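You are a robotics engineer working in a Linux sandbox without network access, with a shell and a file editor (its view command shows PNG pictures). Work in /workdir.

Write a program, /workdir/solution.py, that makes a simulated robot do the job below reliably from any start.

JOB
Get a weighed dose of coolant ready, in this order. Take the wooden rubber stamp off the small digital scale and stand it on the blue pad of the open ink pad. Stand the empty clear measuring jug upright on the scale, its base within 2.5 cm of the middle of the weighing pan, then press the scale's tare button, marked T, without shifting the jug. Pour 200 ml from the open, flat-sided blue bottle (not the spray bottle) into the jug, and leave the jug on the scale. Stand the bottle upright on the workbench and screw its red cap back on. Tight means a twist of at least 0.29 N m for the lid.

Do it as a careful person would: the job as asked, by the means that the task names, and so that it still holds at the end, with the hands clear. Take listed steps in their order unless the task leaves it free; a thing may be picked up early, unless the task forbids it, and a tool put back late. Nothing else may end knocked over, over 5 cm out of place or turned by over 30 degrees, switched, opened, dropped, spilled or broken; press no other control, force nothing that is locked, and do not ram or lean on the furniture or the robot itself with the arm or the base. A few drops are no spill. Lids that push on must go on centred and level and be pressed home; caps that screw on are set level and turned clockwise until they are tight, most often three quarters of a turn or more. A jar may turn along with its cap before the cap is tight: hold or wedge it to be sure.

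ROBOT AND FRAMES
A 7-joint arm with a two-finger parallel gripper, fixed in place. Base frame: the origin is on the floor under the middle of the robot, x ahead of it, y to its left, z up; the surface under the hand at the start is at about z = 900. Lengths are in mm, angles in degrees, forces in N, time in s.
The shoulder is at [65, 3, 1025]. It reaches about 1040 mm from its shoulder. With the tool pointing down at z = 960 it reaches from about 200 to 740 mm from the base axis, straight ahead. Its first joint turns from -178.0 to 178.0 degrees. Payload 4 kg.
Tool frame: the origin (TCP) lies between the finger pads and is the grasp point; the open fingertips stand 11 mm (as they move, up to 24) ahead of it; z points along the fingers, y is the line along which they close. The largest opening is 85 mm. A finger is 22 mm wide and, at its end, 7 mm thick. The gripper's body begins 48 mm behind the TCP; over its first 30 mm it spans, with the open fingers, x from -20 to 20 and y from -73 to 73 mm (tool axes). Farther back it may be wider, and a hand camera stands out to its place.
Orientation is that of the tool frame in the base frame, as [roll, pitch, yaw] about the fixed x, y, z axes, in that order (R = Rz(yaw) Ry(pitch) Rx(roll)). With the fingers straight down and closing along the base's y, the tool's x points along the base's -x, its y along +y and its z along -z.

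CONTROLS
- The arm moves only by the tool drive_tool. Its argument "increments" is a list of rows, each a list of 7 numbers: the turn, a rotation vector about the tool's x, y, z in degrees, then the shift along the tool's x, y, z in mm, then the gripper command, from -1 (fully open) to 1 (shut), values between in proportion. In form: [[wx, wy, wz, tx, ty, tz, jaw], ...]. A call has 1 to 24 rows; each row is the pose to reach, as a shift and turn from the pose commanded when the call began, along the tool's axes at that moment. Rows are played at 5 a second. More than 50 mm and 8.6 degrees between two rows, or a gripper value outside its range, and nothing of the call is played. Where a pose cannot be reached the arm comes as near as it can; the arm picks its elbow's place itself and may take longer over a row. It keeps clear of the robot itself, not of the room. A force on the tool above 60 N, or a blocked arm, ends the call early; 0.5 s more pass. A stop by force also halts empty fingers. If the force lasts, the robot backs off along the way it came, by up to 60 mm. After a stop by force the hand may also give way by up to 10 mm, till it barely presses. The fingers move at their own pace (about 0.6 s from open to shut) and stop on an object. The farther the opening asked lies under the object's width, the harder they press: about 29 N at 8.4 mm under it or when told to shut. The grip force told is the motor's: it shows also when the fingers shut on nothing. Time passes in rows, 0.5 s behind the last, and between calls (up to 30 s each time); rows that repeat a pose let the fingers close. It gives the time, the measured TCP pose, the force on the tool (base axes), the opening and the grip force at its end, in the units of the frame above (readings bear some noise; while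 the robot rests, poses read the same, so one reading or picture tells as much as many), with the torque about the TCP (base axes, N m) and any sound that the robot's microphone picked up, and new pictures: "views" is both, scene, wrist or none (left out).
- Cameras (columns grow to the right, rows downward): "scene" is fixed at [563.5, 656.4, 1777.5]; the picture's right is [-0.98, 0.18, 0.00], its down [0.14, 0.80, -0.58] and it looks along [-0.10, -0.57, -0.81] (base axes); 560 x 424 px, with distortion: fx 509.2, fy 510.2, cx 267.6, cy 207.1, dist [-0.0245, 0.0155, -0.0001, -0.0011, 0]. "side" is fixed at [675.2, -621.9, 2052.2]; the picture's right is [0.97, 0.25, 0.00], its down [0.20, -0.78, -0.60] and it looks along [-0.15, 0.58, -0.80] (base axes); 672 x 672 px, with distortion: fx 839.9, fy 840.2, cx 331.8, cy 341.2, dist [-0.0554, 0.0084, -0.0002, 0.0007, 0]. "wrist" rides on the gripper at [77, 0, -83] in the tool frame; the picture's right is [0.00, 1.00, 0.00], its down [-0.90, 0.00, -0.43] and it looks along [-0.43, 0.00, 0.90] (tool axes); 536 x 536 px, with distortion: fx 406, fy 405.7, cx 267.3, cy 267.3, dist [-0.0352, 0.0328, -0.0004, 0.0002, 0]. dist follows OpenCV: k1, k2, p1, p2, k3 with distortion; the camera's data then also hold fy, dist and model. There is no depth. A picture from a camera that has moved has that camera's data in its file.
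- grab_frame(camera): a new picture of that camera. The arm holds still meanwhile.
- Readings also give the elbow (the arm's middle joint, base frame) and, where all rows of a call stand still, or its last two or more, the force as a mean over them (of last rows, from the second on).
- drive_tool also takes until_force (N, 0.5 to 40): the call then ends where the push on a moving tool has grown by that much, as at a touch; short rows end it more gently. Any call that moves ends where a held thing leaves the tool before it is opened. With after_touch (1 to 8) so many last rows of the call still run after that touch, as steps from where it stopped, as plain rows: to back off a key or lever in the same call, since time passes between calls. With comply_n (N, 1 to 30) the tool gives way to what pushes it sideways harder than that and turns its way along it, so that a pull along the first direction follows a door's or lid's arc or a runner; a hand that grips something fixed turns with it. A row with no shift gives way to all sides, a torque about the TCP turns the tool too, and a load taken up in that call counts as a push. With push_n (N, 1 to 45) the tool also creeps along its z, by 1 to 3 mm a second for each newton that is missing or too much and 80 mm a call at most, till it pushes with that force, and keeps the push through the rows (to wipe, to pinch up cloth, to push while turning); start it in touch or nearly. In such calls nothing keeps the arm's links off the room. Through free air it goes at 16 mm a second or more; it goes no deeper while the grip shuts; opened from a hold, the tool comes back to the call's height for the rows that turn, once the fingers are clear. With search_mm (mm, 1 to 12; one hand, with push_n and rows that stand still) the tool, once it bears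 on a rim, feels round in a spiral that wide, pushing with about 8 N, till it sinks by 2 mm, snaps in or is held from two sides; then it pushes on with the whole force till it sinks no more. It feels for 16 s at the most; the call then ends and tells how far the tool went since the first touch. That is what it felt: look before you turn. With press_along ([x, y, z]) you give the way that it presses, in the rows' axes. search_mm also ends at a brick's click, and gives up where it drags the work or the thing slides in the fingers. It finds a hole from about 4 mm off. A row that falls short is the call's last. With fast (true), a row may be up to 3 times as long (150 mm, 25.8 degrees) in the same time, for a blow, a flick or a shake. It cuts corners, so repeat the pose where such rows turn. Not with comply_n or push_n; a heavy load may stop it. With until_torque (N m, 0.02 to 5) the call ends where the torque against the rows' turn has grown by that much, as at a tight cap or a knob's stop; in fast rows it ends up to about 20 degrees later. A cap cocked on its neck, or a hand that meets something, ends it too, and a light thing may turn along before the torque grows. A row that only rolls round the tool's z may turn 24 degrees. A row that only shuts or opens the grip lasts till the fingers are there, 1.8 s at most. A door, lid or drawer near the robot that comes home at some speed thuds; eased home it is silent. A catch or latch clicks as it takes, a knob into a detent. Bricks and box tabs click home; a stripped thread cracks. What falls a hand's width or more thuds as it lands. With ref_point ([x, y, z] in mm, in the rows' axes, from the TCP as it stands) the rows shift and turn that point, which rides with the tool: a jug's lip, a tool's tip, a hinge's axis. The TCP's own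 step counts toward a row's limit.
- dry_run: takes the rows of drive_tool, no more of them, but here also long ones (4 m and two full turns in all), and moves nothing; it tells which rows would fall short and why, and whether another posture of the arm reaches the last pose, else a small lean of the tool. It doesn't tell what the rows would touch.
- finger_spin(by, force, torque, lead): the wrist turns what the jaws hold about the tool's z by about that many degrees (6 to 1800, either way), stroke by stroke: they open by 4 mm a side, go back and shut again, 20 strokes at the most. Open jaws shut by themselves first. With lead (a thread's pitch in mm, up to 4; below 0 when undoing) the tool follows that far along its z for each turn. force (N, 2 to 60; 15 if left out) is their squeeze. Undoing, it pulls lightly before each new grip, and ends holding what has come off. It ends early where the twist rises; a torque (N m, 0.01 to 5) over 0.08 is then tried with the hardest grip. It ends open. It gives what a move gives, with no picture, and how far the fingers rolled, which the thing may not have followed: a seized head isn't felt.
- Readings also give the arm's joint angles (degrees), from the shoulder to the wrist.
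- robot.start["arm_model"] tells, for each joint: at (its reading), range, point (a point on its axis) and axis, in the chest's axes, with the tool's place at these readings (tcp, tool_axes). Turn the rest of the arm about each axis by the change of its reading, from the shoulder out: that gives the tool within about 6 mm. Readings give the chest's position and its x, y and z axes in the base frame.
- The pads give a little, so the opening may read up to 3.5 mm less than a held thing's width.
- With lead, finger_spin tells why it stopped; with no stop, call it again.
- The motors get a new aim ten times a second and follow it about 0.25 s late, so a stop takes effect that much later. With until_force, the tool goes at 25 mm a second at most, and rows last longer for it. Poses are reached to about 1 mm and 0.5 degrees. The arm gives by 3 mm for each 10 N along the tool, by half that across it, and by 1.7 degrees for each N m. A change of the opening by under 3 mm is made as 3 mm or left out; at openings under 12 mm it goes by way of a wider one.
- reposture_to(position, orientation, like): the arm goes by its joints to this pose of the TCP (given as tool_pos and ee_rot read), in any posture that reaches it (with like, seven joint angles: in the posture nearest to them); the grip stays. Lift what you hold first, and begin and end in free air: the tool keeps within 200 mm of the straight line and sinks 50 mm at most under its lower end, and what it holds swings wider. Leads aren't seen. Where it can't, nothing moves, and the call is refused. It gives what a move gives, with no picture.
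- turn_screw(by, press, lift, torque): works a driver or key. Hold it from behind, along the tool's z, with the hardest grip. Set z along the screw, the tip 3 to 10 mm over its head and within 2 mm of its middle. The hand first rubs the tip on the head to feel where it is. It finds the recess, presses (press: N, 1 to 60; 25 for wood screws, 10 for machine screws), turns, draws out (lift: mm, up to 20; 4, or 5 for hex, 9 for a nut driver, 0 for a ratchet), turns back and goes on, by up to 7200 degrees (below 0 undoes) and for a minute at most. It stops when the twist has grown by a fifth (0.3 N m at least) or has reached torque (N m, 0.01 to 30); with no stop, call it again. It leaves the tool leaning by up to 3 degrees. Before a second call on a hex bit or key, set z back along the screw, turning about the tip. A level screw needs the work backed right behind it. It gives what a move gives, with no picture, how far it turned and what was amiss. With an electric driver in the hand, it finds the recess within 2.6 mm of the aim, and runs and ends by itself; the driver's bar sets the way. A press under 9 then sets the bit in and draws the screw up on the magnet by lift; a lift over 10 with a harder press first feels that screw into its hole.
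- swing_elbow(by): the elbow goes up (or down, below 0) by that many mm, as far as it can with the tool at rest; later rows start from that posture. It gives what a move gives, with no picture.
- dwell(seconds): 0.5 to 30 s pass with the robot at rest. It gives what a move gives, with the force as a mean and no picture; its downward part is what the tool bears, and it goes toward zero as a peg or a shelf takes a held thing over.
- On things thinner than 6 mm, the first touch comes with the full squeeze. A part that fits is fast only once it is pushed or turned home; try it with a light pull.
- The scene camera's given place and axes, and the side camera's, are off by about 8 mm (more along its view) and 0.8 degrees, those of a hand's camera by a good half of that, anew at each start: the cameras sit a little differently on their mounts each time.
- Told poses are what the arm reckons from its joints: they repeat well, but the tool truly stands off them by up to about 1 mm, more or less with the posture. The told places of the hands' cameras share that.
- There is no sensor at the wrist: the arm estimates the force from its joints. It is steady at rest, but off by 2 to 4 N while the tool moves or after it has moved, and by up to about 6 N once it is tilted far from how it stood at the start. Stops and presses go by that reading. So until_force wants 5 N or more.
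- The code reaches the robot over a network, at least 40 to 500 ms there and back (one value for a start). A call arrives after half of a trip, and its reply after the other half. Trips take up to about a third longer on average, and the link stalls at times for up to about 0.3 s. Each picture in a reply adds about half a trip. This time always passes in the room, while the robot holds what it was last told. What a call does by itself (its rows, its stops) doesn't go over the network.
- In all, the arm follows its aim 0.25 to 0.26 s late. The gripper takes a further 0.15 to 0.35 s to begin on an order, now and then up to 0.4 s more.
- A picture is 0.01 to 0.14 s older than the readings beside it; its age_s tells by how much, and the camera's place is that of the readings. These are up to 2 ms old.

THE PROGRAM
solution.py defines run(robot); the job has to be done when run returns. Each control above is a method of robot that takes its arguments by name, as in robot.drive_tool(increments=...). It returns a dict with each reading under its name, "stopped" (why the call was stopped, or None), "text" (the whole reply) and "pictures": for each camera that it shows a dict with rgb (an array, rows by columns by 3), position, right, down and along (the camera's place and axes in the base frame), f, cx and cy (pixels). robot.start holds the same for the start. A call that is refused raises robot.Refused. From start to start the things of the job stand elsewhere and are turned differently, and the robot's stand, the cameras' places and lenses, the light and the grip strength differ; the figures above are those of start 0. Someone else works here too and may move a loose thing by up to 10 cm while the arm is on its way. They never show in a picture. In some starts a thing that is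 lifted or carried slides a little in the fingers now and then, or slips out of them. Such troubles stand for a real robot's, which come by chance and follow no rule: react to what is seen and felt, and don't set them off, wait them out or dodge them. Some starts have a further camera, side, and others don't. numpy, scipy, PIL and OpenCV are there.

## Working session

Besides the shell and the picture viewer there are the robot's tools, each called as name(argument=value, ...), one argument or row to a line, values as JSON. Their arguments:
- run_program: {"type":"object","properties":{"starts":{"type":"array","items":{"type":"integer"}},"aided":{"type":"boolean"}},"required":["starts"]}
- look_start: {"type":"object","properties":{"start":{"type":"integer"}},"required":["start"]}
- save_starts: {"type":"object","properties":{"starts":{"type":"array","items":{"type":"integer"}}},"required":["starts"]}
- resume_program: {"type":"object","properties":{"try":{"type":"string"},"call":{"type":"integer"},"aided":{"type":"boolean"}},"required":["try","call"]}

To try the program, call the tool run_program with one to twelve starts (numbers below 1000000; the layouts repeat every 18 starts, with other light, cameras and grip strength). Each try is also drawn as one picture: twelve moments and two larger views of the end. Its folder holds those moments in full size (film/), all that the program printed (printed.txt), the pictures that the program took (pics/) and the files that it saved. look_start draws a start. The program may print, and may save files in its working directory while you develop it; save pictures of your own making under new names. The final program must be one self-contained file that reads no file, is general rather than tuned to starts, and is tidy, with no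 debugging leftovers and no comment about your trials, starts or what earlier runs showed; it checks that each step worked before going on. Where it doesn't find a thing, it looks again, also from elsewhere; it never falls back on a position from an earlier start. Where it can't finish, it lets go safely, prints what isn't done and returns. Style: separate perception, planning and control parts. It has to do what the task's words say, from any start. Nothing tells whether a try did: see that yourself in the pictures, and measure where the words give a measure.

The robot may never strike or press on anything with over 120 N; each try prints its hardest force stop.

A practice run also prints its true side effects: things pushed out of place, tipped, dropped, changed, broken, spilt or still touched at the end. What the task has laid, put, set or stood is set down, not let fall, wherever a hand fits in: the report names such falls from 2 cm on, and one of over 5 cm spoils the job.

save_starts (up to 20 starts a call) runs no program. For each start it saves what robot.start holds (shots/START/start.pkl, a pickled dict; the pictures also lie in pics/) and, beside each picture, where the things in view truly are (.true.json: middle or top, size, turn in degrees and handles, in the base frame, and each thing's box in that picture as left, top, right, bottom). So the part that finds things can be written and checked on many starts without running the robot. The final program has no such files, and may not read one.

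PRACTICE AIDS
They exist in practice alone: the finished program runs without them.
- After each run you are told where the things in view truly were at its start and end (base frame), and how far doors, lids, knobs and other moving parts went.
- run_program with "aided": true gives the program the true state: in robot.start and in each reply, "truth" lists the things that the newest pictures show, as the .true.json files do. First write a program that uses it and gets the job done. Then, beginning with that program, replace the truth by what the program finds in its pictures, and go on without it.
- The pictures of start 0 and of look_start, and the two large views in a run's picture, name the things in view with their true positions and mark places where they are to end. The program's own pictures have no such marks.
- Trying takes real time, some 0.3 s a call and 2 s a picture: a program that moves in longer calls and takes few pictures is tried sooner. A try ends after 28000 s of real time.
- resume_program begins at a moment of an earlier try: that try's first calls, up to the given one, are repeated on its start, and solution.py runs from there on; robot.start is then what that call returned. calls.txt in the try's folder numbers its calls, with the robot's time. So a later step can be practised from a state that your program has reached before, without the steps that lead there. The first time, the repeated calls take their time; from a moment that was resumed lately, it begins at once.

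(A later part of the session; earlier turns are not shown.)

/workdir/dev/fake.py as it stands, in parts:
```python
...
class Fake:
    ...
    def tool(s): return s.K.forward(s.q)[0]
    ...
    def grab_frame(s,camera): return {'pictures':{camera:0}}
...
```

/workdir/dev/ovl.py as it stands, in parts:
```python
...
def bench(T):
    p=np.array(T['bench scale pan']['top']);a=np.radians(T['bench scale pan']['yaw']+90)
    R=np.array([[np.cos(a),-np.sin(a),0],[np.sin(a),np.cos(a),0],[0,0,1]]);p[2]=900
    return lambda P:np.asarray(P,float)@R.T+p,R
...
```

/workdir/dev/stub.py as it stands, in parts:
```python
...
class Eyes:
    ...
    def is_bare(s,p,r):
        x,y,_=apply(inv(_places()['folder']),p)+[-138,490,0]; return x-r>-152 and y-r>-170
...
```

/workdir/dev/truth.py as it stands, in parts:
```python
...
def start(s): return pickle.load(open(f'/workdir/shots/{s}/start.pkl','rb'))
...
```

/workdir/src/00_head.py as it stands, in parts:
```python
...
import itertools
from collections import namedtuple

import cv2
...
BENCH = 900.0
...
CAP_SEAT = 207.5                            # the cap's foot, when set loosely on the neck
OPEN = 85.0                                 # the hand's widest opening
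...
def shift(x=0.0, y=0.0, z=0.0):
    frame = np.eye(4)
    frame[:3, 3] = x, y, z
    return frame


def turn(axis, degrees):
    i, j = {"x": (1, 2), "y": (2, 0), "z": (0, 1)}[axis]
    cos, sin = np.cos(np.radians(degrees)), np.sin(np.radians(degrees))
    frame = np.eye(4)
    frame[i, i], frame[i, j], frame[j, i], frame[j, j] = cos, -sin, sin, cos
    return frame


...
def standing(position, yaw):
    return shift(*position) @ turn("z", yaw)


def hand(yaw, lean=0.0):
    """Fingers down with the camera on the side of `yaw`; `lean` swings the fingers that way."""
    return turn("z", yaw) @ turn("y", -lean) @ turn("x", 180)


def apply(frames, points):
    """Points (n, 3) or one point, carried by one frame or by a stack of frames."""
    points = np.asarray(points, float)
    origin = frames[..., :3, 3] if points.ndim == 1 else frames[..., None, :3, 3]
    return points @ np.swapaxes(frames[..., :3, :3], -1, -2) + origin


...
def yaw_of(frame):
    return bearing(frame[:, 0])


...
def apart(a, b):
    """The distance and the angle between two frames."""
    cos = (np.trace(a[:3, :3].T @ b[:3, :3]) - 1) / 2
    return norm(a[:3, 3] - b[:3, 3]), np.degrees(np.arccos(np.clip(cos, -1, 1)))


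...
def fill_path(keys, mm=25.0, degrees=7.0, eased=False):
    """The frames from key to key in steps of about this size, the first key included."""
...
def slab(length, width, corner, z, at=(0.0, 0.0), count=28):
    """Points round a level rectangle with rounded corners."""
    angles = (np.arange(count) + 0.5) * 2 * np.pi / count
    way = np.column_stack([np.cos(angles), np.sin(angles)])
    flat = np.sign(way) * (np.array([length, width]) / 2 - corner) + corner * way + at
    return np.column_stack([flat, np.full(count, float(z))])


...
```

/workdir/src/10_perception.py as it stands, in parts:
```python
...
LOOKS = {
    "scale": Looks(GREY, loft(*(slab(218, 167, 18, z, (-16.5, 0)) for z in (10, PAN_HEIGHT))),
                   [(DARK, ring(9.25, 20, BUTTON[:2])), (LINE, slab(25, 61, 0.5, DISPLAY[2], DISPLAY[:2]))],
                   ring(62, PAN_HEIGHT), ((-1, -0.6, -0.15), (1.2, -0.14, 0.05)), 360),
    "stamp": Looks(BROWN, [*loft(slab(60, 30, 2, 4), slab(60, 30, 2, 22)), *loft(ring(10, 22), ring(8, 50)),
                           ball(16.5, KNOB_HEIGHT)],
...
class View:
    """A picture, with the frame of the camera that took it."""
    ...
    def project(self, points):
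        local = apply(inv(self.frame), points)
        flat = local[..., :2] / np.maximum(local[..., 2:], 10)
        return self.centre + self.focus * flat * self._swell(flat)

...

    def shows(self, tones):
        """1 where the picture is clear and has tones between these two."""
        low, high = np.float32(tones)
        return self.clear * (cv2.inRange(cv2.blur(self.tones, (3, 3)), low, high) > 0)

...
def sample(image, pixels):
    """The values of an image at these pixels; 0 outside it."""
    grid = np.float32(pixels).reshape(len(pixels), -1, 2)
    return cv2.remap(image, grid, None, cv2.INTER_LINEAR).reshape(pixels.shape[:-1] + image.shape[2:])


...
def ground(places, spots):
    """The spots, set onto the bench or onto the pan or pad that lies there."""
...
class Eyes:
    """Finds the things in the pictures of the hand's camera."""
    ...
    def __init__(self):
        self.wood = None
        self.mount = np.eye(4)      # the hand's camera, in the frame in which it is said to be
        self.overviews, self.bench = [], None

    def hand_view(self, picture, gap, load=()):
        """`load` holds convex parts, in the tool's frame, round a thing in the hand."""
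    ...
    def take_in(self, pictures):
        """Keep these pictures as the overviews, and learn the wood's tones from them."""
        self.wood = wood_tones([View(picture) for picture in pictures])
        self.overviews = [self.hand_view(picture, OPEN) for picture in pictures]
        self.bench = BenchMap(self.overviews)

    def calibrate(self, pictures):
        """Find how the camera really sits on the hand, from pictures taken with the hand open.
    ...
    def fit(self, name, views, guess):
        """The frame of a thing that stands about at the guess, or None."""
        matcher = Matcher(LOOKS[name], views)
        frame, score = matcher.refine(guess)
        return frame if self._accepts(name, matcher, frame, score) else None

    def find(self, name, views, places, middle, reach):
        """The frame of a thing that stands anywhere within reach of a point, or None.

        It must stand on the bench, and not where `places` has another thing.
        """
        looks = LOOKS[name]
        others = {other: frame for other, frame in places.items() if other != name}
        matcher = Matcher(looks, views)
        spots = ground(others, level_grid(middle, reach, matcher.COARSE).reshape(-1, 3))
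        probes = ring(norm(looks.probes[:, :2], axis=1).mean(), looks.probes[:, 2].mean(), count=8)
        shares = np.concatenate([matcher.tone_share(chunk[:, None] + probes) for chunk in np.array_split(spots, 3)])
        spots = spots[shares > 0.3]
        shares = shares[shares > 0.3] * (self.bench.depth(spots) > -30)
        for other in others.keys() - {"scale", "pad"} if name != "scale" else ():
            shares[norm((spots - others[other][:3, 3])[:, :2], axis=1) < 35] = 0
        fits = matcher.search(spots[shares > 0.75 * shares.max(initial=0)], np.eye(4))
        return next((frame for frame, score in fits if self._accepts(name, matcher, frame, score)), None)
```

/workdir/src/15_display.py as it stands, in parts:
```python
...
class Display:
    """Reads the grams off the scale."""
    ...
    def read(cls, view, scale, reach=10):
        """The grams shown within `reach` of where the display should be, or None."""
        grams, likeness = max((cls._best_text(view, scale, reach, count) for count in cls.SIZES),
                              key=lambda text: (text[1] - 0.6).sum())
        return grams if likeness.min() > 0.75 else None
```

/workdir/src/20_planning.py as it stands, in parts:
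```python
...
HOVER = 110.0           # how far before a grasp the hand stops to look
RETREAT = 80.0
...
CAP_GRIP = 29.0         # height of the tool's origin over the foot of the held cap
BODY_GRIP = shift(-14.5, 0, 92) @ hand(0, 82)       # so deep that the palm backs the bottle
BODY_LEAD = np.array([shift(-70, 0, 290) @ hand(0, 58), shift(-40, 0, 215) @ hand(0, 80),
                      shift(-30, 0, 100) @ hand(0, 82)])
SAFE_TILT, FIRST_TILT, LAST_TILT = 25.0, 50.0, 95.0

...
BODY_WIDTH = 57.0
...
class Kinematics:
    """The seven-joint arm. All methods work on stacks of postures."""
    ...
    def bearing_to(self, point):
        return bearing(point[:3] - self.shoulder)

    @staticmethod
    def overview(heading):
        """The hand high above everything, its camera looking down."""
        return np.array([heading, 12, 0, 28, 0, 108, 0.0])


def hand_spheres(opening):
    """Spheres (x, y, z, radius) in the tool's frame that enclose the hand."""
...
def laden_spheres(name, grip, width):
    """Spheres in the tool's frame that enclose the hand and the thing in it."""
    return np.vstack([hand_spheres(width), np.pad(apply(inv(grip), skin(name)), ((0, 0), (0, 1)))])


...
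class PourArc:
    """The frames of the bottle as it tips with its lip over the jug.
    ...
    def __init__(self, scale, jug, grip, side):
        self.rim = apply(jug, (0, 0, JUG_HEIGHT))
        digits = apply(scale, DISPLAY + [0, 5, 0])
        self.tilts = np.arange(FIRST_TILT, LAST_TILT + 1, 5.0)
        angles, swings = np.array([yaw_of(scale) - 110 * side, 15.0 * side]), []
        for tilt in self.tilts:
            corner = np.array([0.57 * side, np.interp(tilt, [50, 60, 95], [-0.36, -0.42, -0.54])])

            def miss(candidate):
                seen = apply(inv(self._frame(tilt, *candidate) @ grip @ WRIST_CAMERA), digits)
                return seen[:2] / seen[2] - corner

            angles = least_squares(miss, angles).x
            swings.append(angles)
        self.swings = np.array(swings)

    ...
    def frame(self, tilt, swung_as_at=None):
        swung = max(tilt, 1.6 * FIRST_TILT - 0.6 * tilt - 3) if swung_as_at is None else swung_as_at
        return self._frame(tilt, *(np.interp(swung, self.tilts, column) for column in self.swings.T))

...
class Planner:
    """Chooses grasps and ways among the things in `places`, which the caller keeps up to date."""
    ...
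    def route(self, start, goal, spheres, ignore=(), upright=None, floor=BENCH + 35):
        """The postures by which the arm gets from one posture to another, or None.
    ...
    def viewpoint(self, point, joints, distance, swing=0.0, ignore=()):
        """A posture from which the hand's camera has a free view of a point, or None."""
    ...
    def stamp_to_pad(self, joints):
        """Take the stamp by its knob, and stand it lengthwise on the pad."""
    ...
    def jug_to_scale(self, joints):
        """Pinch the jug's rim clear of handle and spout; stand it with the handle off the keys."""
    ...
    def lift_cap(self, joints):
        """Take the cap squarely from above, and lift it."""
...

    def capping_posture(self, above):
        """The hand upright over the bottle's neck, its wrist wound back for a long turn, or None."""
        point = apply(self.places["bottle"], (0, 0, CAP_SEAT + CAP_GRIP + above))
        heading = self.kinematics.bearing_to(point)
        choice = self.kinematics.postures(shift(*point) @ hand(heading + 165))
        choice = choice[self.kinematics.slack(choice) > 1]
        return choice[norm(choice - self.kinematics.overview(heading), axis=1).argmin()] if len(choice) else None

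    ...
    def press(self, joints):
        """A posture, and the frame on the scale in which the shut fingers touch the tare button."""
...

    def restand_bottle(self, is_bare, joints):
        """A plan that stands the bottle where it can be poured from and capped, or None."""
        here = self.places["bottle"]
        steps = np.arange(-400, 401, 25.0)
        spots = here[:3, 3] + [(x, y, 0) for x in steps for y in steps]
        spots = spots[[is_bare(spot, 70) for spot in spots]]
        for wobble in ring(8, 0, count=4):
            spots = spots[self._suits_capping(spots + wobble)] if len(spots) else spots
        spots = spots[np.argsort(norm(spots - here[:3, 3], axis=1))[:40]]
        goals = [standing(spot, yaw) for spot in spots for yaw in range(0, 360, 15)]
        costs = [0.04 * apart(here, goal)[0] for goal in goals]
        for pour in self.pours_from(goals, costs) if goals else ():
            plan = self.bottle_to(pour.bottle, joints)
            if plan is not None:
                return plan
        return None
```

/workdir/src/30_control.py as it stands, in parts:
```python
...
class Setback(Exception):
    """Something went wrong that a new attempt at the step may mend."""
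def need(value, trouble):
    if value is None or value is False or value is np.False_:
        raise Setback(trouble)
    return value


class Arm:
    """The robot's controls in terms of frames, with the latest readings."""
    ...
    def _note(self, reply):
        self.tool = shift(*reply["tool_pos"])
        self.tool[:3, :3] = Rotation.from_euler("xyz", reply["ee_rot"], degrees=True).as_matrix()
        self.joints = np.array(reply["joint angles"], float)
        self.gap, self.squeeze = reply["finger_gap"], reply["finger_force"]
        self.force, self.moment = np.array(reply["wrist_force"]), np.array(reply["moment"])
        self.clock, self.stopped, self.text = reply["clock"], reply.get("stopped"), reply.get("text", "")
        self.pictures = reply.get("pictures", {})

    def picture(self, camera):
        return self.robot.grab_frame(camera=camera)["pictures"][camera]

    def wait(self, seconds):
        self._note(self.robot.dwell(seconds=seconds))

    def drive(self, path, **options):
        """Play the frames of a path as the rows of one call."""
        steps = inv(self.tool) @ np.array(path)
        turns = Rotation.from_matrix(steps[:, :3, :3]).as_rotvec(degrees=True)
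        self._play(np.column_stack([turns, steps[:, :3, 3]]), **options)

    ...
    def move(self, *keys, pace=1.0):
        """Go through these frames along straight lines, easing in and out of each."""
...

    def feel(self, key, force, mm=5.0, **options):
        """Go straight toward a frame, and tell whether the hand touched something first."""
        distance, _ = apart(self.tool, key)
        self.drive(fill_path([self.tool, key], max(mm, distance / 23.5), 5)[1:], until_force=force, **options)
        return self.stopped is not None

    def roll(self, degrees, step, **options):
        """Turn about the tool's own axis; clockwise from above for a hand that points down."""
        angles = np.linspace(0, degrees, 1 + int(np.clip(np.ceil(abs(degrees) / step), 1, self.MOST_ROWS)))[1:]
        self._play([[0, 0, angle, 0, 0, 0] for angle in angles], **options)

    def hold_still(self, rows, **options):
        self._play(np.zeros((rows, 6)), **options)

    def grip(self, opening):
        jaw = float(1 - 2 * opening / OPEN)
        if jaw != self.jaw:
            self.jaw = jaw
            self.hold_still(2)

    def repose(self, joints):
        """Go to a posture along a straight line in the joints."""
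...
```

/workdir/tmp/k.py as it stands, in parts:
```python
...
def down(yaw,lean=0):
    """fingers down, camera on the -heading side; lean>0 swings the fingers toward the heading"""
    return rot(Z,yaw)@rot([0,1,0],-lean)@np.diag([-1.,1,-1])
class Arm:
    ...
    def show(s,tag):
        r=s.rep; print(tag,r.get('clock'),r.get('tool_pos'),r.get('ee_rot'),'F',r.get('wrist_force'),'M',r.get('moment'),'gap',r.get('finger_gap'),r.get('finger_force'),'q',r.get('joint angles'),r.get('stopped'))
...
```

```bash
cd /workdir && cat dev/e5.py dev/e6.py | cut -c1-220; for r in 009 010; do echo == $r; cut -c1-230 runs/${r}_start0/printed.txt | tail -42; done
```

```text
def extra(a):
    return [l for l in a.rep['text'].split('\n') if l.split(':')[0] not in('clock','tool_pos','ee_rot','wrist_force','moment','finger_gap','finger_force','joint angles','elbow','chest position','chest axes') and not l.st
def run(robot):
    a=Arm(robot)
    B=np.array([432,174,900.]); C=np.array([380,270,900.])
    a.move([360,300,1200],hand(140,0)); a.move([380,270,1060],hand(170,12)); a.show('over'); a.snap(tag='cap')
    a.grip(60); R=hand(170,0); a.move(C+Z*29,R,until_force=8); a.show('at'); a.grip(0,4); a.show('grip'); a.snap(tag='held')
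    a.move(C+Z*280); a.move(B+Z*280,hand(185,0)); a.show('over'); a.snap(tag='over'); a.move(B+Z*258,hand(185,0)); a.snap(tag='over'); print(a.T['lid'])
    a.move(B+Z*215,until_force=6); a.show('touch'); a.snap(tag='touch'); print(a.T['lid'],extra(a))
    for k in range(4):
        a.take(robot.drive_tool(increments=[[0,0,10*i,0,0,0,1] for i in range(1,9)],push_n=15,until_torque=.4)); a.show('turn'); a.snap(tag='turn'); print(a.T['lid'],a.T['coolant bottle'],extra(a))
        if a.rep['stopped']: break
    for k in range(4):
        if a.rep['stopped']: break
        if k==0:
            a.take(robot.drive_tool(increments=[[0,0,0,0,0,-4,1]])); a.grip(60,3); a.take(robot.drive_tool(increments=[[0,0,-20*i,0,0,0,a.jaw] for i in range(1,17)])); a.grip(0,4); a.show('regrip')
        a.take(robot.drive_tool(increments=[[0,0,10*i,0,0,0,1] for i in range(1,9)],push_n=15,until_torque=.4)); a.show('turn'); a.snap(tag='turn'); print(a.T['lid'],a.T['coolant bottle'],extra(a))
def extra(a):
    return [l[:60] for l in a.rep['text'].split('\n') if l.split(':')[0] not in('clock','tool_pos','ee_rot','wrist_force','moment','finger_gap','finger_force','joint angles','elbow','chest position','chest axes') and not
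def run(robot):
    a=Arm(robot)
    def st(tag):
        r=a.rep;L=a.T['lid'];B=a.T['coolant bottle']
        print(tag,r['tool_pos'],r['ee_rot'],r['wrist_force'],r['moment'],r['finger_gap'],'rel',(L['yaw']-B['yaw'])%360,'bottle',B['yaw'],B['tilt'],L['foot_top_z'][0],extra(a))
    a.take(robot.drive_tool(increments=[[0,0,0,0,0,-4,1]])); a.grip(60,3); a.take(robot.drive_tool(increments=[[0,0,-20*i,0,0,0,a.jaw] for i in range(1,14)])); a.move([433,174,1134]); a.grip(0,4); a.snap(); st('regrip')
    for push in (10,20,28,35,40,45):
        a.take(robot.drive_tool(increments=[[0,0,0,0,0,0,1]]*8,push_n=push,views='wrist')); st(f'push {push}')
        for k in range(3):
            a.take(robot.drive_tool(increments=[[0,0,2*i,0,0,0,1] for i in range(1,6)],push_n=push,views='wrist')); st('   turn')
        a.take(robot.drive_tool(increments=[[0,0,0,0,0,0,1]]*5)); st('   rest')
== 009
over 94.5 [379.9, 269.7, 1059.7] [-180.0, -12.3, 169.8] F [-2.1, 0.1, 1.6] M [-0.08, -0.3, -0.01] gap 85.2 0.1 q [11.8, 25.2, -34.8, 77.6, 4.0, 88.4, 124.7] None
at 102.0 [380.1, 270.7, 928.8] [179.8, 0.3, 169.9] F [-0.9, -0.4, 1.1] M [0.11, -0.08, 0.01] gap 60.0 0.1 q [17.6, 25.5, -31.6, 101.4, 15.7, 57.1, 114.6] None
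grip 103.8 [380.3, 270.3, 928.5] [179.8, 0.3, 169.8] F [-1.1, -0.4, 1.3] M [0.11, -0.11, 0.0] gap 39.6 28.7 q [17.5, 25.5, -31.6, 101.4, 15.7, 57.1, 114.6] None
over 107.6 [432.7, 173.9, 1179.2] [-179.8, -0.4, -174.9] F [-2.1, 3.4, -1.5] M [-0.45, -0.14, -0.07] gap 39.6 28.8 q [1.7, 17.5, -35.5, 64.4, 10.2, 101.5, 151.1] None
{'name': 'lid', 'centre': [431.0, 175.0, 1141.0], 'size': [40.0, 40.0, 22.0], 'yaw': 15.0, 'tilt': 0, 'foot_top_z': [1130.0, 1152.0]}
touch 110.7 [432.1, 174.0, 1135.9] [179.7, 0.4, -175.0] F [-0.8, 0.0, 0.5] M [0.04, -0.03, -0.08] gap 39.6 28.7 q [-0.4, 16.0, -35.6, 74.2, 9.2, 92.2, 151.3] stopped in row 2: the force on the tool changed by as much as was asked;
{'name': 'lid', 'centre': [432.0, 174.0, 1118.0], 'size': [40.0, 40.0, 22.0], 'yaw': 15.0, 'tilt': 0, 'foot_top_z': [1107.0, 1130.0]} ["stopped in row 2: the force on the tool changed by as much as was asked; the commanded pose no
turn 113.6 [432.0, 174.0, 1135.0] [179.5, 0.0, 104.8] F [-2.0, 1.7, 13.4] M [-0.43, 0.12, 0.02] gap 39.6 28.5 q [8.9, 14.3, -22.1, 74.8, 5.5, 91.5, 74.7] None
{'name': 'lid', 'centre': [432.0, 174.0, 1118.0], 'size': [40.0, 40.0, 22.0], 'yaw': -65.0, 'tilt': 0, 'foot_top_z': [1107.0, 1129.0]} {'name': 'coolant bottle', 'centre': [432.0, 174.0, 1011.0], 'size': [117.0, 58.0, 223.0], 'yaw
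turn 116.5 [431.8, 173.7, 1134.6] [179.7, -0.6, 24.8] F [0.2, -0.7, 14.6] M [-0.04, 0.34, -0.03] gap 39.6 28.7 q [17.4, 13.3, -10.3, 75.3, 2.6, 91.0, -2.5] None
{'name': 'lid', 'centre': [432.0, 174.0, 1117.0], 'size': [40.0, 40.0, 22.0], 'yaw': -145.0, 'tilt': 0, 'foot_top_z': [1106.0, 1128.0]} {'name': 'coolant bottle', 'centre': [432.0, 174.0, 1011.0], 'size': [117.0, 58.0, 223.0], 'ya
turn 119.3 [431.6, 174.0, 1133.4] [-179.9, -0.3, -54.9] F [-1.1, 0.7, 14.1] M [-0.43, 0.55, 0.01] gap 39.6 29.1 q [25.6, 13.1, 0.6, 75.4, 0.2, 91.3, -79.9] None
{'name': 'lid', 'centre': [432.0, 174.0, 1116.0], 'size': [40.0, 40.0, 22.0], 'yaw': 135.0, 'tilt': 0, 'foot_top_z': [1105.0, 1127.0]} {'name': 'coolant bottle', 'centre': [432.0, 174.0, 1011.0], 'size': [117.0, 58.0, 223.0], 'yaw
turn 122.7 [432.7, 174.2, 1132.8] [-179.8, 0.7, -134.4] F [-1.6, -0.3, 13.0] M [0.16, -0.2, 0.19] gap 39.6 28.8 q [33.3, 12.7, 11.3, 76.1, -2.6, 90.7, -156.7] None
{'name': 'lid', 'centre': [433.0, 174.0, 1116.0], 'size': [40.0, 40.0, 22.0], 'yaw': 56.0, 'tilt': 0, 'foot_top_z': [1105.0, 1127.0]} {'name': 'coolant bottle', 'centre': [433.0, 174.0, 1011.0], 'size': [117.0, 58.0, 223.0], 'yaw'
regrip 133.8 [432.2, 174.0, 1128.6] [179.7, 0.3, -175.2] F [-0.8, 0.0, -1.5] M [0.01, -0.04, 0.01] gap 39.2 28.7 q [-19.6, 28.9, -77.0, 74.9, 28.3, 96.7, 133.0] None
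turn 136.5 [432.7, 173.4, 1128.6] [179.6, 0.3, 105.4] F [-0.2, 1.4, 12.1] M [-0.58, 0.39, 0.14] gap 39.2 29.1 q [-11.0, 20.2, -54.1, 75.0, 16.7, 92.5, 64.8] None
{'name': 'lid', 'centre': [433.0, 173.0, 1116.0], 'size': [40.0, 40.0, 22.0], 'yaw': -24.0, 'tilt': 0, 'foot_top_z': [1105.0, 1127.0]} {'name': 'coolant bottle', 'centre': [433.0, 173.0, 1011.0], 'size': [117.0, 58.0, 223.0], 'yaw
turn 139.3 [432.5, 174.2, 1128.4] [179.9, -0.4, 25.5] F [-3.3, -0.8, 13.9] M [0.1, -0.04, 0.19] gap 39.2 29.0 q [-0.4, 16.2, -35.7, 75.5, 9.5, 90.9, -8.5] None
{'name': 'lid', 'centre': [432.0, 174.0, 1116.0], 'size': [40.0, 40.0, 22.0], 'yaw': -104.0, 'tilt': 0, 'foot_top_z': [1105.0, 1127.0]} {'name': 'coolant bottle', 'centre': [432.0, 174.0, 1011.0], 'size': [117.0, 58.0, 223.0], 'ya
turn 142.2 [432.7, 173.6, 1128.6] [-179.6, -0.6, -54.3] F [0.6, 0.1, 12.9] M [-0.39, 0.17, 0.33] gap 39.2 29.0 q [10.0, 14.3, -20.7, 75.9, 5.5, 90.3, -84.4] None
{'name': 'lid', 'centre': [432.0, 174.0, 1116.0], 'size': [40.0, 40.0, 22.0], 'yaw': 176.0, 'tilt': 0, 'foot_top_z': [1105.0, 1127.0]} {'name': 'coolant bottle', 'centre': [432.0, 175.0, 1011.0], 'size': [117.0, 58.0, 223.0], 'yaw
turn 145.1 [432.3, 173.4, 1128.4] [-179.7, 0.3, -134.5] F [-1.0, -0.3, 12.1] M [-0.14, 0.22, 0.13] gap 39.2 29.0 q [19.3, 13.3, -7.6, 76.2, 1.9, 90.2, -161.2] None
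{'name': 'lid', 'centre': [433.0, 174.0, 1116.0], 'size': [40.0, 40.0, 22.0], 'yaw': 96.0, 'tilt': 0, 'foot_top_z': [1105.0, 1127.0]} {'name': 'coolant bottle', 'centre': [433.0, 174.0, 1011.0], 'size': [117.0, 58.0, 223.0], 'yaw'
== 010
regrip [432.9, 173.8, 1134.2] [179.7, 0.0, 125.0] [0.8, 1.1, -2.5] [-0.1, 0.27, -0.01] 39.2 rel 24.0 bottle 31.0 0 1105.0 ['mean force: [0.85, 1.12, -2.56]']
push 10 [432.8, 174.0, 1134.1] [179.6, 0.1, 125.0] [0.5, -0.9, 10.6] [-0.23, 0.44, -0.01] 39.2 rel 24.0 bottle 31.0 0 1105.0 ['mean force: [0.94, -0.3, 9.92]']
   turn [432.0, 174.9, 1134.0] [179.6, 0.1, 115.4] [-0.1, -0.1, 10.5] [-0.16, 0.43, 0.26] 39.2 rel 24.0 bottle 22.0 0 1105.0 []
   turn [432.4, 174.1, 1134.1] [179.6, 0.1, 105.5] [-2.0, 0.0, 11.3] [-0.15, 0.0, 0.2] 39.2 rel 24.0 bottle 12.0 0 1105.0 []
   turn [432.3, 174.6, 1134.1] [179.6, 0.0, 95.6] [-2.3, -0.7, 10.1] [0.06, 0.0, 0.26] 39.2 rel 24.0 bottle 2.0 0 1105.0 []
   rest [432.3, 174.6, 1134.1] [179.6, 0.0, 95.5] [-2.2, -0.7, 10.1] [0.06, 0.0, 0.24] 39.2 rel 24.0 bottle 2.0 0 1105.0 ['mean force: [-2.28, -0.7, 10.1]']
push 20 [432.3, 174.5, 1134.1] [179.6, 0.0, 95.6] [-1.1, -2.0, 18.1] [0.0, 0.12, 0.31] 39.2 rel 24.0 bottle 2.0 0 1105.0 ['mean force: [-1.26, -1.45, 19.23]']
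   turn [431.8, 175.0, 1134.0] [179.5, -0.3, 85.6] [-2.5, -0.8, 20.5] [-0.1, 0.29, 0.31] 39.2 rel 22.0 bottle -6.0 0 1105.0 []
   turn [432.3, 174.5, 1134.0] [179.6, -0.4, 75.7] [0.7, 1.3, 19.0] [-0.31, 0.28, 0.31] 39.2 rel 21.0 bottle -15.0 0 1105.0 []
   turn [432.0, 175.3, 1134.0] [179.6, -0.5, 65.6] [0.2, -0.1, 21.2] [-0.02, 0.17, 0.36] 39.2 rel 20.0 bottle -25.0 0 1105.0 []
   rest [432.0, 175.3, 1134.0] [179.5, -0.5, 65.5] [0.2, -0.1, 21.1] [-0.02, 0.18, 0.32] 39.2 rel 20.0 bottle -25.0 0 1105.0 ['mean force: [0.15, -0.09, 21.21]']
push 28 [432.1, 175.3, 1133.9] [179.5, -0.4, 65.5] [-1.2, -0.8, 28.6] [-0.01, 0.56, 0.32] 39.2 rel 20.0 bottle -25.0 0 1105.0 ['mean force: [-0.39, -0.79, 27.19]']
   turn [432.1, 176.2, 1133.8] [179.3, -0.8, 55.6] [-0.8, 0.3, 25.9] [0.1, 0.19, 0.44] 39.6 rel 18.0 bottle -32.0 0 1105.0 []
   turn [432.6, 176.6, 1133.6] [179.4, -1.0, 46.0] [-1.5, -1.8, 28.6] [0.32, -0.04, 0.52] 39.6 rel 16.0 bottle -40.0 0 1105.0 []
   turn [432.3, 176.3, 1133.5] [179.5, -1.4, 35.8] [-1.7, -0.5, 28.7] [-0.15, -0.13, 0.46] 39.2 rel 16.0 bottle -50.0 0 1104.0 []
   rest [432.3, 176.3, 1133.5] [179.6, -1.4, 35.6] [-1.8, -0.4, 28.6] [-0.14, -0.08, 0.37] 39.2 rel 16.0 bottle -50.0 0 1104.0 ['mean force: [-1.68, -0.38, 28.53]']
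push 35 [432.2, 176.2, 1133.3] [179.6, -1.7, 35.5] [-2.2, -0.8, 35.9] [-0.09, -0.12, 0.3] 39.2 rel 16.0 bottle -50.0 0 1104.0 ['mean force: [-1.99, -0.75, 34.36]']
   turn [432.2, 176.4, 1126.1] [-180.0, -1.5, 25.3] [-1.9, 1.2, 29.1] [-0.12, -0.04, 0.16] 39.6 rel 15.0 bottle -50.0 0 1105.0 []
   turn [432.8, 177.0, 1123.4] [-179.7, -1.7, 15.8] [-0.9, 3.5, 33.2] [-0.28, -0.15, 0.41] 39.2 rel 15.0 bottle -56.0 0 1104.0 []
   turn [433.7, 177.2, 1120.3] [-179.6, -1.9, 5.6] [0.1, 0.7, 33.2] [0.01, -0.06, 0.41] 38.8 rel 15.0 bottle -59.0 0 1104.0 []
   rest [433.6, 177.1, 1120.2] [-179.6, -1.8, 5.4] [-0.1, 1.1, 32.8] [-0.04, -0.02, 0.32] 38.8 rel 15.0 bottle -59.0 0 1104.0 ['mean force: [-0.06, 1.09, 32.91]']
push 40 [433.6, 176.9, 1117.4] [-179.5, -1.9, 4.9] [-0.1, 1.1, 37.9] [-0.03, -0.04, 0.08] 38.8 rel 15.0 bottle -59.0 0 1104.0 ['mean force: [-0.37, 1.03, 37.81]']
   turn [432.8, 177.3, 1113.5] [-179.3, -1.9, -4.4] [-1.2, 0.4, 38.1] [-0.07, 0.27, 0.17] 40.0 rel 15.0 bottle -60.0 0 1105.0 []
   turn [433.0, 178.0, 1113.1] [-179.3, -2.1, -14.4] [-2.1, 1.7, 38.9] [-0.06, -0.15, 0.36] 39.6 rel 15.0 bottle -63.0 0 1105.0 []
   turn [435.0, 177.1, 1113.2] [-179.1, -1.9, -24.4] [0.0, 4.5, 40.4] [-0.75, -0.29, 0.36] 39.2 rel 15.0 bottle -70.0 0 1105.0 []
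   rest [435.0, 177.0, 1113.2] [-179.1, -1.9, -24.6] [0.0, 4.5, 40.3] [-0.74, -0.27, 0.29] 39.2 rel 15.0 bottle -70.0 0 1105.0 ['mean force: [-0.03, 4.51, 40.25]']
push 45 [435.2, 177.1, 1113.2] [-179.1, -2.0, -24.7] [0.0, 3.7, 44.2] [-0.79, -0.21, 0.21] 39.2 rel 15.0 bottle -70.0 0 1105.0 ['mean force: [-0.01, 3.49, 44.5]']
   turn [435.3, 175.3, 1113.1] [-179.1, -1.8, -33.9] [0.8, 0.8, 45.1] [-0.85, -0.1, 0.52] 39.6 rel 15.0 bottle -78.0 0 1104.0 []
   turn [434.4, 173.8, 1112.9] [-179.1, -1.7, -44.0] [-0.4, -0.2, 44.4] [-1.06, 0.21, 0.46] 39.6 rel 15.0 bottle -88.0 0 1104.0 []
   turn [433.5, 173.7, 1112.6] [-179.2, -1.2, -54.1] [-2.4, -3.0, 45.1] [-0.51, 0.11, 0.68] 39.6 rel 15.0 bottle -98.0 0 1105.0 []
   rest [433.5, 173.7, 1112.6] [-179.1, -1.2, -54.3] [-2.5, -2.3, 45.4] [-0.63, 0.24, 0.59] 39.6 rel 15.0 bottle -98.0 0 1104.0 ['mean force: [-2.49, -2.43, 45.39]']
```

```bash
cd /workdir && cat > src/35_doser.py <<'E'

class Doser:
    """Tips the held bottle until the scale shows the dose. A ml of the coolant weighs a gram."""

    DOSE, SHORTFALL = 200, 4
    GRAMS_PER_DEGREE = 18.0     # what leaves the bottle for each further degree of tilt
    AFTERFLOW = 0.9             # for how long the reading goes on rising, once the bottle is told back

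    def __init__(self, arm, arc, last_tilt, weigh):
        self.arm, self.arc, self.last_tilt, self.weigh = arm, arc, last_tilt, weigh
        self.tilt = SAFE_TILT
        self.grams = None

    def swing_to(self, tilt):
        frames = self.arc.frames(self.tilt, tilt)[1:]
        self.tilt = max(self.tilt, tilt)
        self.arm.glide(frames @ BODY_GRIP)
        self.tilt = tilt

    def _tip(self, tilt):
        """Go to a tilt near by, and read the scale there."""
        self.tilt = min(tilt, self.last_tilt)
        self.arm.drive(fill_path([self.arm.tool, self.arc.frame(self.tilt) @ BODY_GRIP], 30, 5.5)[1:], views="wrist")
        need(not self.arm.stopped, f"the arm was stopped ({self.arm.stopped})")
        need(abs(self.arm.gap - BODY_WIDTH) < 4.5, "the bottle has slipped")
        likely = range(1000) if self.grams is None else range(self.grams - 8, self.grams + 90)
        self.grams = need(self.weigh(likely), "the scale cannot be read")

    def _stream(self):
        """Keep up a stream that thins toward the end, and return the tilt at which it would cease."""
        rate, stalls = 0.0, 0
        while stalls < 5:
            grams, clock = self.grams, self.arm.clock
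            wanted = np.clip((self.DOSE - grams) / 5, 3, 14)
            self._tip(self.tilt + self.cycle * rate / self.GRAMS_PER_DEGREE + 0.5 * (np.sqrt(wanted) - np.sqrt(rate)))
            self.cycle = min(self.arm.clock - clock, 2.0)
            rate = max(0.7 * (self.grams - grams) / (self.arm.clock - clock) + 0.3 * rate, 0)
            if self.grams + rate * (self.AFTERFLOW + self.cycle / 2) >= self.DOSE:
                return self.tilt - 0.5 * np.sqrt(rate)
            stalls += self.tilt >= self.last_tilt and self.grams <= grams
        raise Setback("no more comes out of the bottle")

    def pour(self):
        self.cycle = 1.2
        self.swing_to(FIRST_TILT - 2)
        self._tip(FIRST_TILT)
        for _ in range(4):
            if self.grams >= self.DOSE - self.SHORTFALL:
                break
            brink = self._stream()
            for back in (7, 8, 7):
                self._tip(brink - back)
            if self.grams < self.DOSE - self.SHORTFALL:
                self._tip(brink - 3)
        need(self.grams >= self.DOSE - self.SHORTFALL, "the dose is still short")
        return self.grams

E
cat > src/40_job.py <<'E'

class Handler:
    """Looks for things and handles them, keeping track of where they are and of the way back."""

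    LOOSE = ("stamp", "pad", "jug", "bottle", "cap")

    def __init__(self, robot):
        self.kinematics = Kinematics(robot.start["chest position"])
        self.arm = Arm(robot, self.kinematics)
        self.eyes = Eyes()
        self.cameras = [name for name in ("wrist", "side", "scene") if name in robot.start["pictures"]]
        self.places = {}            # the frame of each thing, as last seen
        self.doubtful = set()       # things that may not be there any more
        self.vouched = set()        # things that were doubted, but had not moved
        self.planner = Planner(self.kinematics, self.places)
        self.held = None            # the name of the thing in the hand, and the plan that took it
        self.way_back = []          # actions that, last one first, put things back and free the hand

    # ---- moving

    def travel(self, posture, **options):
        spheres = hand_spheres(self.arm.gap)
        if self.held:
            name, plan = self.held
            spheres, options = laden_spheres(name, plan.grip, plan.width), {"ignore": (name,)}
        self.follow(need(self.planner.route(self.arm.joints, posture, spheres, **options), "the arm has no free way"))

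    def follow(self, route):
        for stop in route:
            if self.held:
                self.way_back.append(partial(self.arm.repose, self.arm.joints))
            self.arm.repose(stop)
            self.check_hold()

    def advance(self, *keys, pace=0.8):
        for key in keys:
            self.mark(pace)
            self.arm.move(key, pace=pace)
            self.check_hold()

    def mark(self, pace=1.0):
        self.way_back.append(partial(self.arm.move, self.arm.tool, pace=pace))

    def go_back(self):
        while self.way_back:
            self.way_back.pop()()
            self.check_hold()

    # ---- looking

    def look(self):
        load = []
        if self.held:
            name, plan = self.held
            load = [apply(inv(plan.grip), part * [1.15, 1.15, 1.03]) for part in LOOKS[name].body if name != "jug"]
        return self.eyes.hand_view(self.arm.picture("wrist"), self.arm.gap, load)

    def look_round(self, reach=0.0):
        """Pictures of the whole bench from above."""
        self.arm.grip(OPEN)
        headings = np.linspace(-68, 68, 5)
        here = self.kinematics.bearing_to(self.arm.tool[:3, 3])
        self.travel(self.kinematics.overview(np.clip(here, -68, 68)), floor=BENCH + (35 if self.places else 450))
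        pictures = []
        for heading in headings[::-1] if here > 0 else headings:
            self.arm.repose(self.kinematics.overview(heading, reach))
            pictures.append(self.arm.picture("wrist"))
        return pictures

    def visit(self, name, distance, swing=0.0):
        """Bring the hand's camera to a view of a thing, if there is one."""
        point = apply(self.places[name], LOOKS[name].probes.mean(0) / 2)
        posture = self.planner.viewpoint(point, self.arm.joints, distance, swing, (name, "stamp", "scale"))
        if posture is not None:
            self.arm.grip(OPEN)
            self.travel(posture)

    def confirm(self, *names, slack=12.0):
        """Check in a new picture that these things are still in their places, and note just where."""
        view = self.look()
        others = [name for name in self.LOOSE if name not in names and not (self.held and name == self.held[0])]
        for name in [*names, *others]:
            old = self.places[name]
            found = self.eyes.fit(name, [view], old)
            if name in self.vouched and found is None:
                continue
            if name in others:
                if found is None and view.covers(old) and self.eyes.has_moved(name, view, self.places):
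                    self.doubtful.add(name)
            elif found is None or apart(found, old)[0] > slack:
                self.doubtful.add(name)
            else:
                self.places[name] = found
        need(not self.doubtful, f"not where it was: the {', the '.join(sorted(self.doubtful))}")

    def locate(self, name):
        """Find a thing again: near its old place from several sides, or else on the whole bench."""
        old, views, found = self.places[name], [], None
        for distance, swing in ((430, 0), (460, 50), (460, -50)):
            self.visit(name, distance, swing)
            views.append(self.look())
            found = self.eyes.find(name, views, self.places, old[:3, 3], 200)
            if found is not None:
                break
        else:
            views += [self.eyes.hand_view(picture, OPEN) for picture in self.look_round()]
            found = need(self.eyes.find(name, views, self.places), f"the {name} is not to be seen")
        self.places[name] = found
        self.doubtful.discard(name)
        (self.vouched.add if apart(found, old)[0] < 6 else self.vouched.discard)(name)

    def weigh(self, likely=range(1000)):
        """The scale's reading, by the first camera that shows a likely one, or None."""
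        for camera in self.cameras:
            if camera == "wrist":
                grams = Display.read(self.look(), self.places["scale"], 10)
            else:
                grams = Display.read(View(self.arm.picture(camera)), self.places["scale"], 36)
            if grams in likely:
                return grams
        return None

    # ---- handling

    def come_up(self, plan, name, *beside):
        """Bring the hand before a thing, looking at two stops that all is still in its place."""
        self.arm.grip(plan.opening)
        self.travel(plan.posture)
        self.confirm(name, *beside)
        self.advance(self.places[name] @ plan.lead[1], pace=1.0)
        self.confirm(name, *beside)

    def check_hold(self):
        if self.held:
            name, plan = self.held
            need(abs(self.arm.gap - plan.width) < 4.2, f"the {name} is not in the fingers as it should be")

    def take(self, name, plan):
        self.come_up(plan, name)
        self.vouched.discard(name)
        self.doubtful.add(name)
        for key in [*plan.lead[2:], plan.grip]:
            self.mark()
            need(not self.arm.feel(self.places[name] @ key, 9), f"the hand met something at the {name}")
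        self.doubtful.discard(name)
        self.arm.grip(0)
        self.held = name, plan
        self.way_back.append(partial(self.set_down, self.arm.tool))
        self.check_hold()

    def set_down(self, tool):
        """Lower the held thing till it stands, with the tool about at this frame, and let go."""
        height = self.arm.tool[2, 3] - tool[2, 3]
        if height > 3:
            self.arm.move(shift(z=min(28, height)) @ tool, pace=0.8)
            for force in (5, 7):
                need(self.arm.feel(shift(z=-16) @ tool, force, 2.5), f"the {self.held[0]} found nothing to stand on")
                if self.arm.tool[2, 3] < tool[2, 3] + 9:
                    break
        self.release()

    def release(self):
        self.arm.grip(self.held[1].opening)
        self.held = None

    def withdraw(self, distance=RETREAT):
        self.way_back = []
        self.arm.move(self.arm.tool @ shift(z=-distance))

    def transfer(self, name, plan, onto=None):
        """Move a thing by a plan, and see where it stands then."""
        self.take(name, plan)
        self.advance(*(plan.way[:-1] @ plan.grip))
        goal = plan.way[-1]
        if onto:
            on_it = inv(self.places[onto]) @ goal
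            self.confirm(onto)
            goal = self.places[onto] @ on_it
        self.mark()
        self.set_down(goal @ plan.grip)
        self.places[name] = goal
        self.withdraw()
        self.confirm(name)

    def recover(self):
        """Put back what is held, and bring the hand into the open."""
        for _ in range(6):
            try:
                if self.held:
                    name, plan = self.held
                    self.doubtful.add(name)
                    self.arm.wait(0.5)
                    if self.arm.gap < plan.width / 2:
                        self.places[name] = standing(ground(self.places, [self.arm.tool[:3, 3]])[0], 0)
                        self.held, self.way_back = None, [partial(self.arm.move, shift(z=60) @ self.arm.tool)]
                self.go_back()
                return
            except Setback as setback:
                print(f"While backing off: {setback}.")


class Job(Handler):
    """The steps of the job. Each looks before it acts, checks its result and can be done anew."""

    def __init__(self, robot):
        super().__init__(robot)
        self.surveyed = self.tared = self.dosed = self.capped = self.inspected = False

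    def open_steps(self):
        """The steps that remain, in their order, each with its purpose."""
        steps = [(self.surveyed, self.survey, "find the things"),
                 (self.surveyed and stamp_is_on_pad(self.places), self.move_stamp, "stand the stamp on the ink pad"),
                 (self.surveyed and jug_is_on_pan(self.places), self.move_jug, "stand the jug on the scale"),
                 (self.tared, self.tare, "tare the scale"),
                 (self.dosed, self.pour, "pour the dose and stand the bottle on the bench"),
                 (self.capped, self.put_cap_on, "screw the cap on"),
                 (self.inspected, self.inspect, "check the result")]
        return [(step, purpose) for done, step, purpose in steps if not done]

    def survey(self):
        pictures = self.look_round()
        for reach in (-10, 10, 0):
            self.eyes.take_in(pictures)
            self.places.update(self.eyes.find_all(self.places))
            if self.places.keys() >= {"scale", "folder", *self.LOOSE} or not reach:
                break
            pictures += self.look_round(reach)
        for name in ("scale", *self.LOOSE):
            need(name in self.places, f"the {name} is not to be seen")
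        for name, distance, swing in (("pad", 480, 0), ("scale", 400, -55), ("scale", 400, 55)):
            self.visit(name, distance, swing)
            pictures.append(self.arm.picture("wrist"))
        need(self.eyes.calibrate(pictures), "the hand's camera cannot be calibrated")
        self.places.update(self.eyes.find_all(self.places))
        self.surveyed = True

    def move_stamp(self):
        self.transfer("stamp", need(self.planner.stamp_to_pad(self.arm.joints), "the pad is out of reach"), "pad")
        need(stamp_is_on_pad(self.places), "the stamp is not squarely on the pad")

    def move_jug(self):
        self.transfer("jug", need(self.planner.jug_to_scale(self.arm.joints), "the jug is out of reach"), "scale")
        self.tared = self.tared and self.weigh(range(3)) is None
        need(jug_is_on_pan(self.places), "the jug is not in the middle of the pan")

    def tare(self):
        plan = need(self.planner.press(self.arm.joints), "the tare button is out of reach")
        self.come_up(plan, "scale", "jug")
        self.mark()
        pressed = self.places["scale"] @ plan.grip @ shift(z=9)
        need(self.arm.feel(pressed, 6, 2.5), "the fingers missed the button")
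        self.withdraw(HOVER)
        self.arm.grip(OPEN)
        self.confirm("jug")
        need(self.weigh(range(2)), "the scale does not show zero")
        self.tared = True

    def restand_bottle(self):
        known = [self.eyes.first_places[name][:3, 3] for name in ("bottle", "jug")]
        plan = self.planner.restand_bottle(partial(self.eyes.bench.bare, known=known), self.arm.joints)
        self.transfer("bottle", need(plan, "there is no room to take the bottle"))

    def pour(self):
        pour = self.planner.pour()
        if pour is None:
            self.restand_bottle()
            pour = need(self.planner.pour(), "there is no room to take the bottle")
        self.places["bottle"] = pour.bottle
        self.take("bottle", pour.plan)
        self.advance(*(pour.plan.way @ BODY_GRIP), pace=0.6)
        self.way_back.pop()
        self.follow(pour.route)
        doser = Doser(self.arm, PourArc(self.places["scale"], self.places["jug"], BODY_GRIP, pour.side),
                      pour.last_tilt, self.weigh)
        self.way_back.append(partial(doser.swing_to, SAFE_TILT))
        print(f"The scale shows {doser.pour()} g.")
        self.dosed = True
        self.go_back()
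        self.confirm("bottle")

    def put_cap_on(self):
        if self.planner.capping_posture() is None:
            self.restand_bottle()
        plan = need(self.planner.lift_cap(self.arm.joints), "the cap is out of reach")
        self.take("cap", plan)
        self.advance(*(plan.way @ plan.grip))
        self.way_back.pop()
        self.travel(need(self.planner.capping_posture(), "the neck is out of reach"))
        self.confirm("bottle")
        self.mark()
        self.seat_cap()
        self.screw_cap()
        self.places["cap"] = self.places["bottle"] @ shift(z=CAP_SEAT - 2.5)
        self.withdraw(45)
        self.capped = True

    def seat_cap(self):
        seat = shift(*apply(self.places["bottle"], (0, 0, CAP_SEAT + CAP_GRIP))) @ hand(yaw_of(self.arm.tool))
        self.arm.move(shift(z=24) @ seat)
        need(self.arm.feel(shift(z=-10) @ seat, 6, 2.0), "the cap missed the neck")

    def screw_cap(self):
        push = float(min(0.97 * self.arm.squeeze, 29))
        self.arm.hold_still(3, push_n=push)
        for degrees in (150, 160):
            self.arm.roll(degrees, 14, push_n=push, until_torque=0.33)
            if self.arm.stopped:
                break
        self.arm.hold_still(2, push_n=push)
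        self.arm.roll(20, 7, push_n=push)
        self.arm.drive([self.arm.tool @ shift(z=-0.3 * push)])
        self.release()

    def inspect(self):
        views = [self.eyes.hand_view(picture, OPEN) for picture in self.look_round()]
        for name in self.LOOSE:
            found = self.eyes.fit(name, views, self.places[name])
            if name not in self.vouched and (found is None or apart(found, self.places[name])[0] > 9):
                self.doubtful.add(name)
        need(not self.doubtful, f"not where it was: the {', the '.join(sorted(self.doubtful))}")
        self.inspected = True

    def work(self):
        """Do the open steps, beginning anew after a setback, and return those that remain."""
        setbacks = Counter()
        while self.open_steps() and max(setbacks.values(), default=0) < 6:
            try:
                for name in sorted(self.doubtful):
                    self.locate(name)
                self.open_steps()[0][0]()
                self.vouched.clear()
            except (Setback, self.arm.robot.Refused) as setback:
                print(f"Setback: {setback}.")
                setbacks[self.open_steps()[0][1]] += 1
                self.recover()
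        return self.open_steps()


def stamp_is_on_pad(places):
    foot = apply(inv(places["pad"]) @ places["stamp"], slab(62, 32, 1, 0))
    return bool((np.abs(foot[:, :2]) < (47, 28)).all())


def jug_is_on_pan(places):
    return bool(norm((places["jug"] - places["scale"])[:2, 3]) < 15)


def run(robot):
    for _, purpose in Job(robot).work():
        print(f"Not done: {purpose}.")
E
python - <<'E'
def sub(p,*pairs):
    s=open(p).read()
    for a,b in pairs:
        assert a in s,(p,a); s=s.replace(a,b)
    open(p,'w').write(s)
sub('src/00_head.py',("from collections import namedtuple\n","from collections import Counter, namedtuple\nfrom functools import partial\n"))
sub('src/20_planning.py',('''    def overview(heading):
        """The hand high above everything, its camera looking down."""
        return np.array([heading, 12, 0, 28, 0, 108, 0.0])''','''    def overview(heading, reach=0.0):
        """The hand high above everything, its camera looking down; farther out with more `reach`."""
        return np.array([heading, 5 + reach, 0, 31 - 0.5 * reach, 0, 112 - 0.6 * reach, 0.0])'''),
("def capping_posture(self, above):","def capping_posture(self):"),("CAP_GRIP + above)","CAP_GRIP + 42)"),
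("spots = spots[[is_bare(spot, 70) for spot in spots]]","spots = spots[are_bare(spots, 62)]"),("def restand_bottle(self, is_bare,","def restand_bottle(self, are_bare,"),
("shift(-14.5, 0, 92)","shift(-14.5, 0, 120)"),("shift(-30, 0, 100)","shift(-30, 0, 126)"),("0.57 * side","CORNER * side"),("SAFE_TILT, FIRST_TILT, LAST_TILT =","CORNER = 0.53\nSAFE_TILT, FIRST_TILT, LAST_TILT ="))
sub('src/30_control.py',('''        return self.robot.grab_frame(camera=camera)["pictures"][camera]
''','''        """A picture that was taken since the last move."""
        if camera not in self.pictures:
            self.pictures.update(self.robot.grab_frame(camera=camera)["pictures"])
        return self.pictures[camera]
'''),('reply.get("pictures", {})','dict(reply.get("pictures") or {})'),
('''    def feel(self''','''    def glide(self, keys):
        """Go slowly through frames that lie close together, without a stop at each."""
        path = fill_path([self.tool, *keys], 16, 3.2)[1:]
        for rows in np.array_split(path, np.ceil(len(path) / self.MOST_ROWS)):
            self.drive(rows)
            need(not self.stopped, f"the arm was stopped ({self.stopped})")

    def feel(self'''))
sub('src/10_perception.py',("def find(self, name, views, places, middle, reach):","def find(self, name, views, places, middle=(300, 0, BENCH), reach=850):"),
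('''    def shows(self, tones):''','''    def covers(self, frame):
        return sample(self.clear, self.project([frame[:3, 3]]))[0] > 0.5

    def shows(self, tones):'''),
("        self.overviews, self.bench = [], None\n","        self.overviews, self.bench = [], None\n        self.first_places = {}      # where the things stand in the overviews\n"))
s=open('src/10_perception.py').read().rstrip()+'''

    def find_all(self, guesses):
        """The frames of the things that the overviews show."""
        places = {}
        for name in ("scale", "pad", "stamp", "bottle", "cap", "jug", "folder"):
            found = self.fit(name, self.overviews, guesses[name]) if name in guesses else None
            found = self.find(name, self.overviews, places) if found is None else found
            if found is not None:
                places[name] = found
        if "folder" in places and inv(places["folder"])[0, 3] > 0:
            places["folder"] = places["folder"] @ turn("z", 180)
        spray = self.find("spray", self.overviews, places, places["pad"][:3, 3], 330) if "pad" in places else None
        if spray is not None and min(apart(spray, frame)[0] for frame in places.values()) > 85:
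            places["spray"] = spray
        self.first_places.update(places)
        return places

    def has_moved(self, name, view, places):
        """Whether a view shows a thing away from its place."""
        found = self.find(name, [view], places, places[name][:3, 3], 115)
        return found is not None and apart(found, places[name])[0] > 12

'''
open('src/10_perception.py','w').write(s)
E
cat > dev/sub.py <<'E'
def sub(p,*pairs):
    p='/workdir/'+p; s=open(p).read()
    for a,b in pairs:
        assert a in s,(p,a); s=s.replace(a,b)
    open(p,'w').write(s)
E
```

```text
(no output)
```

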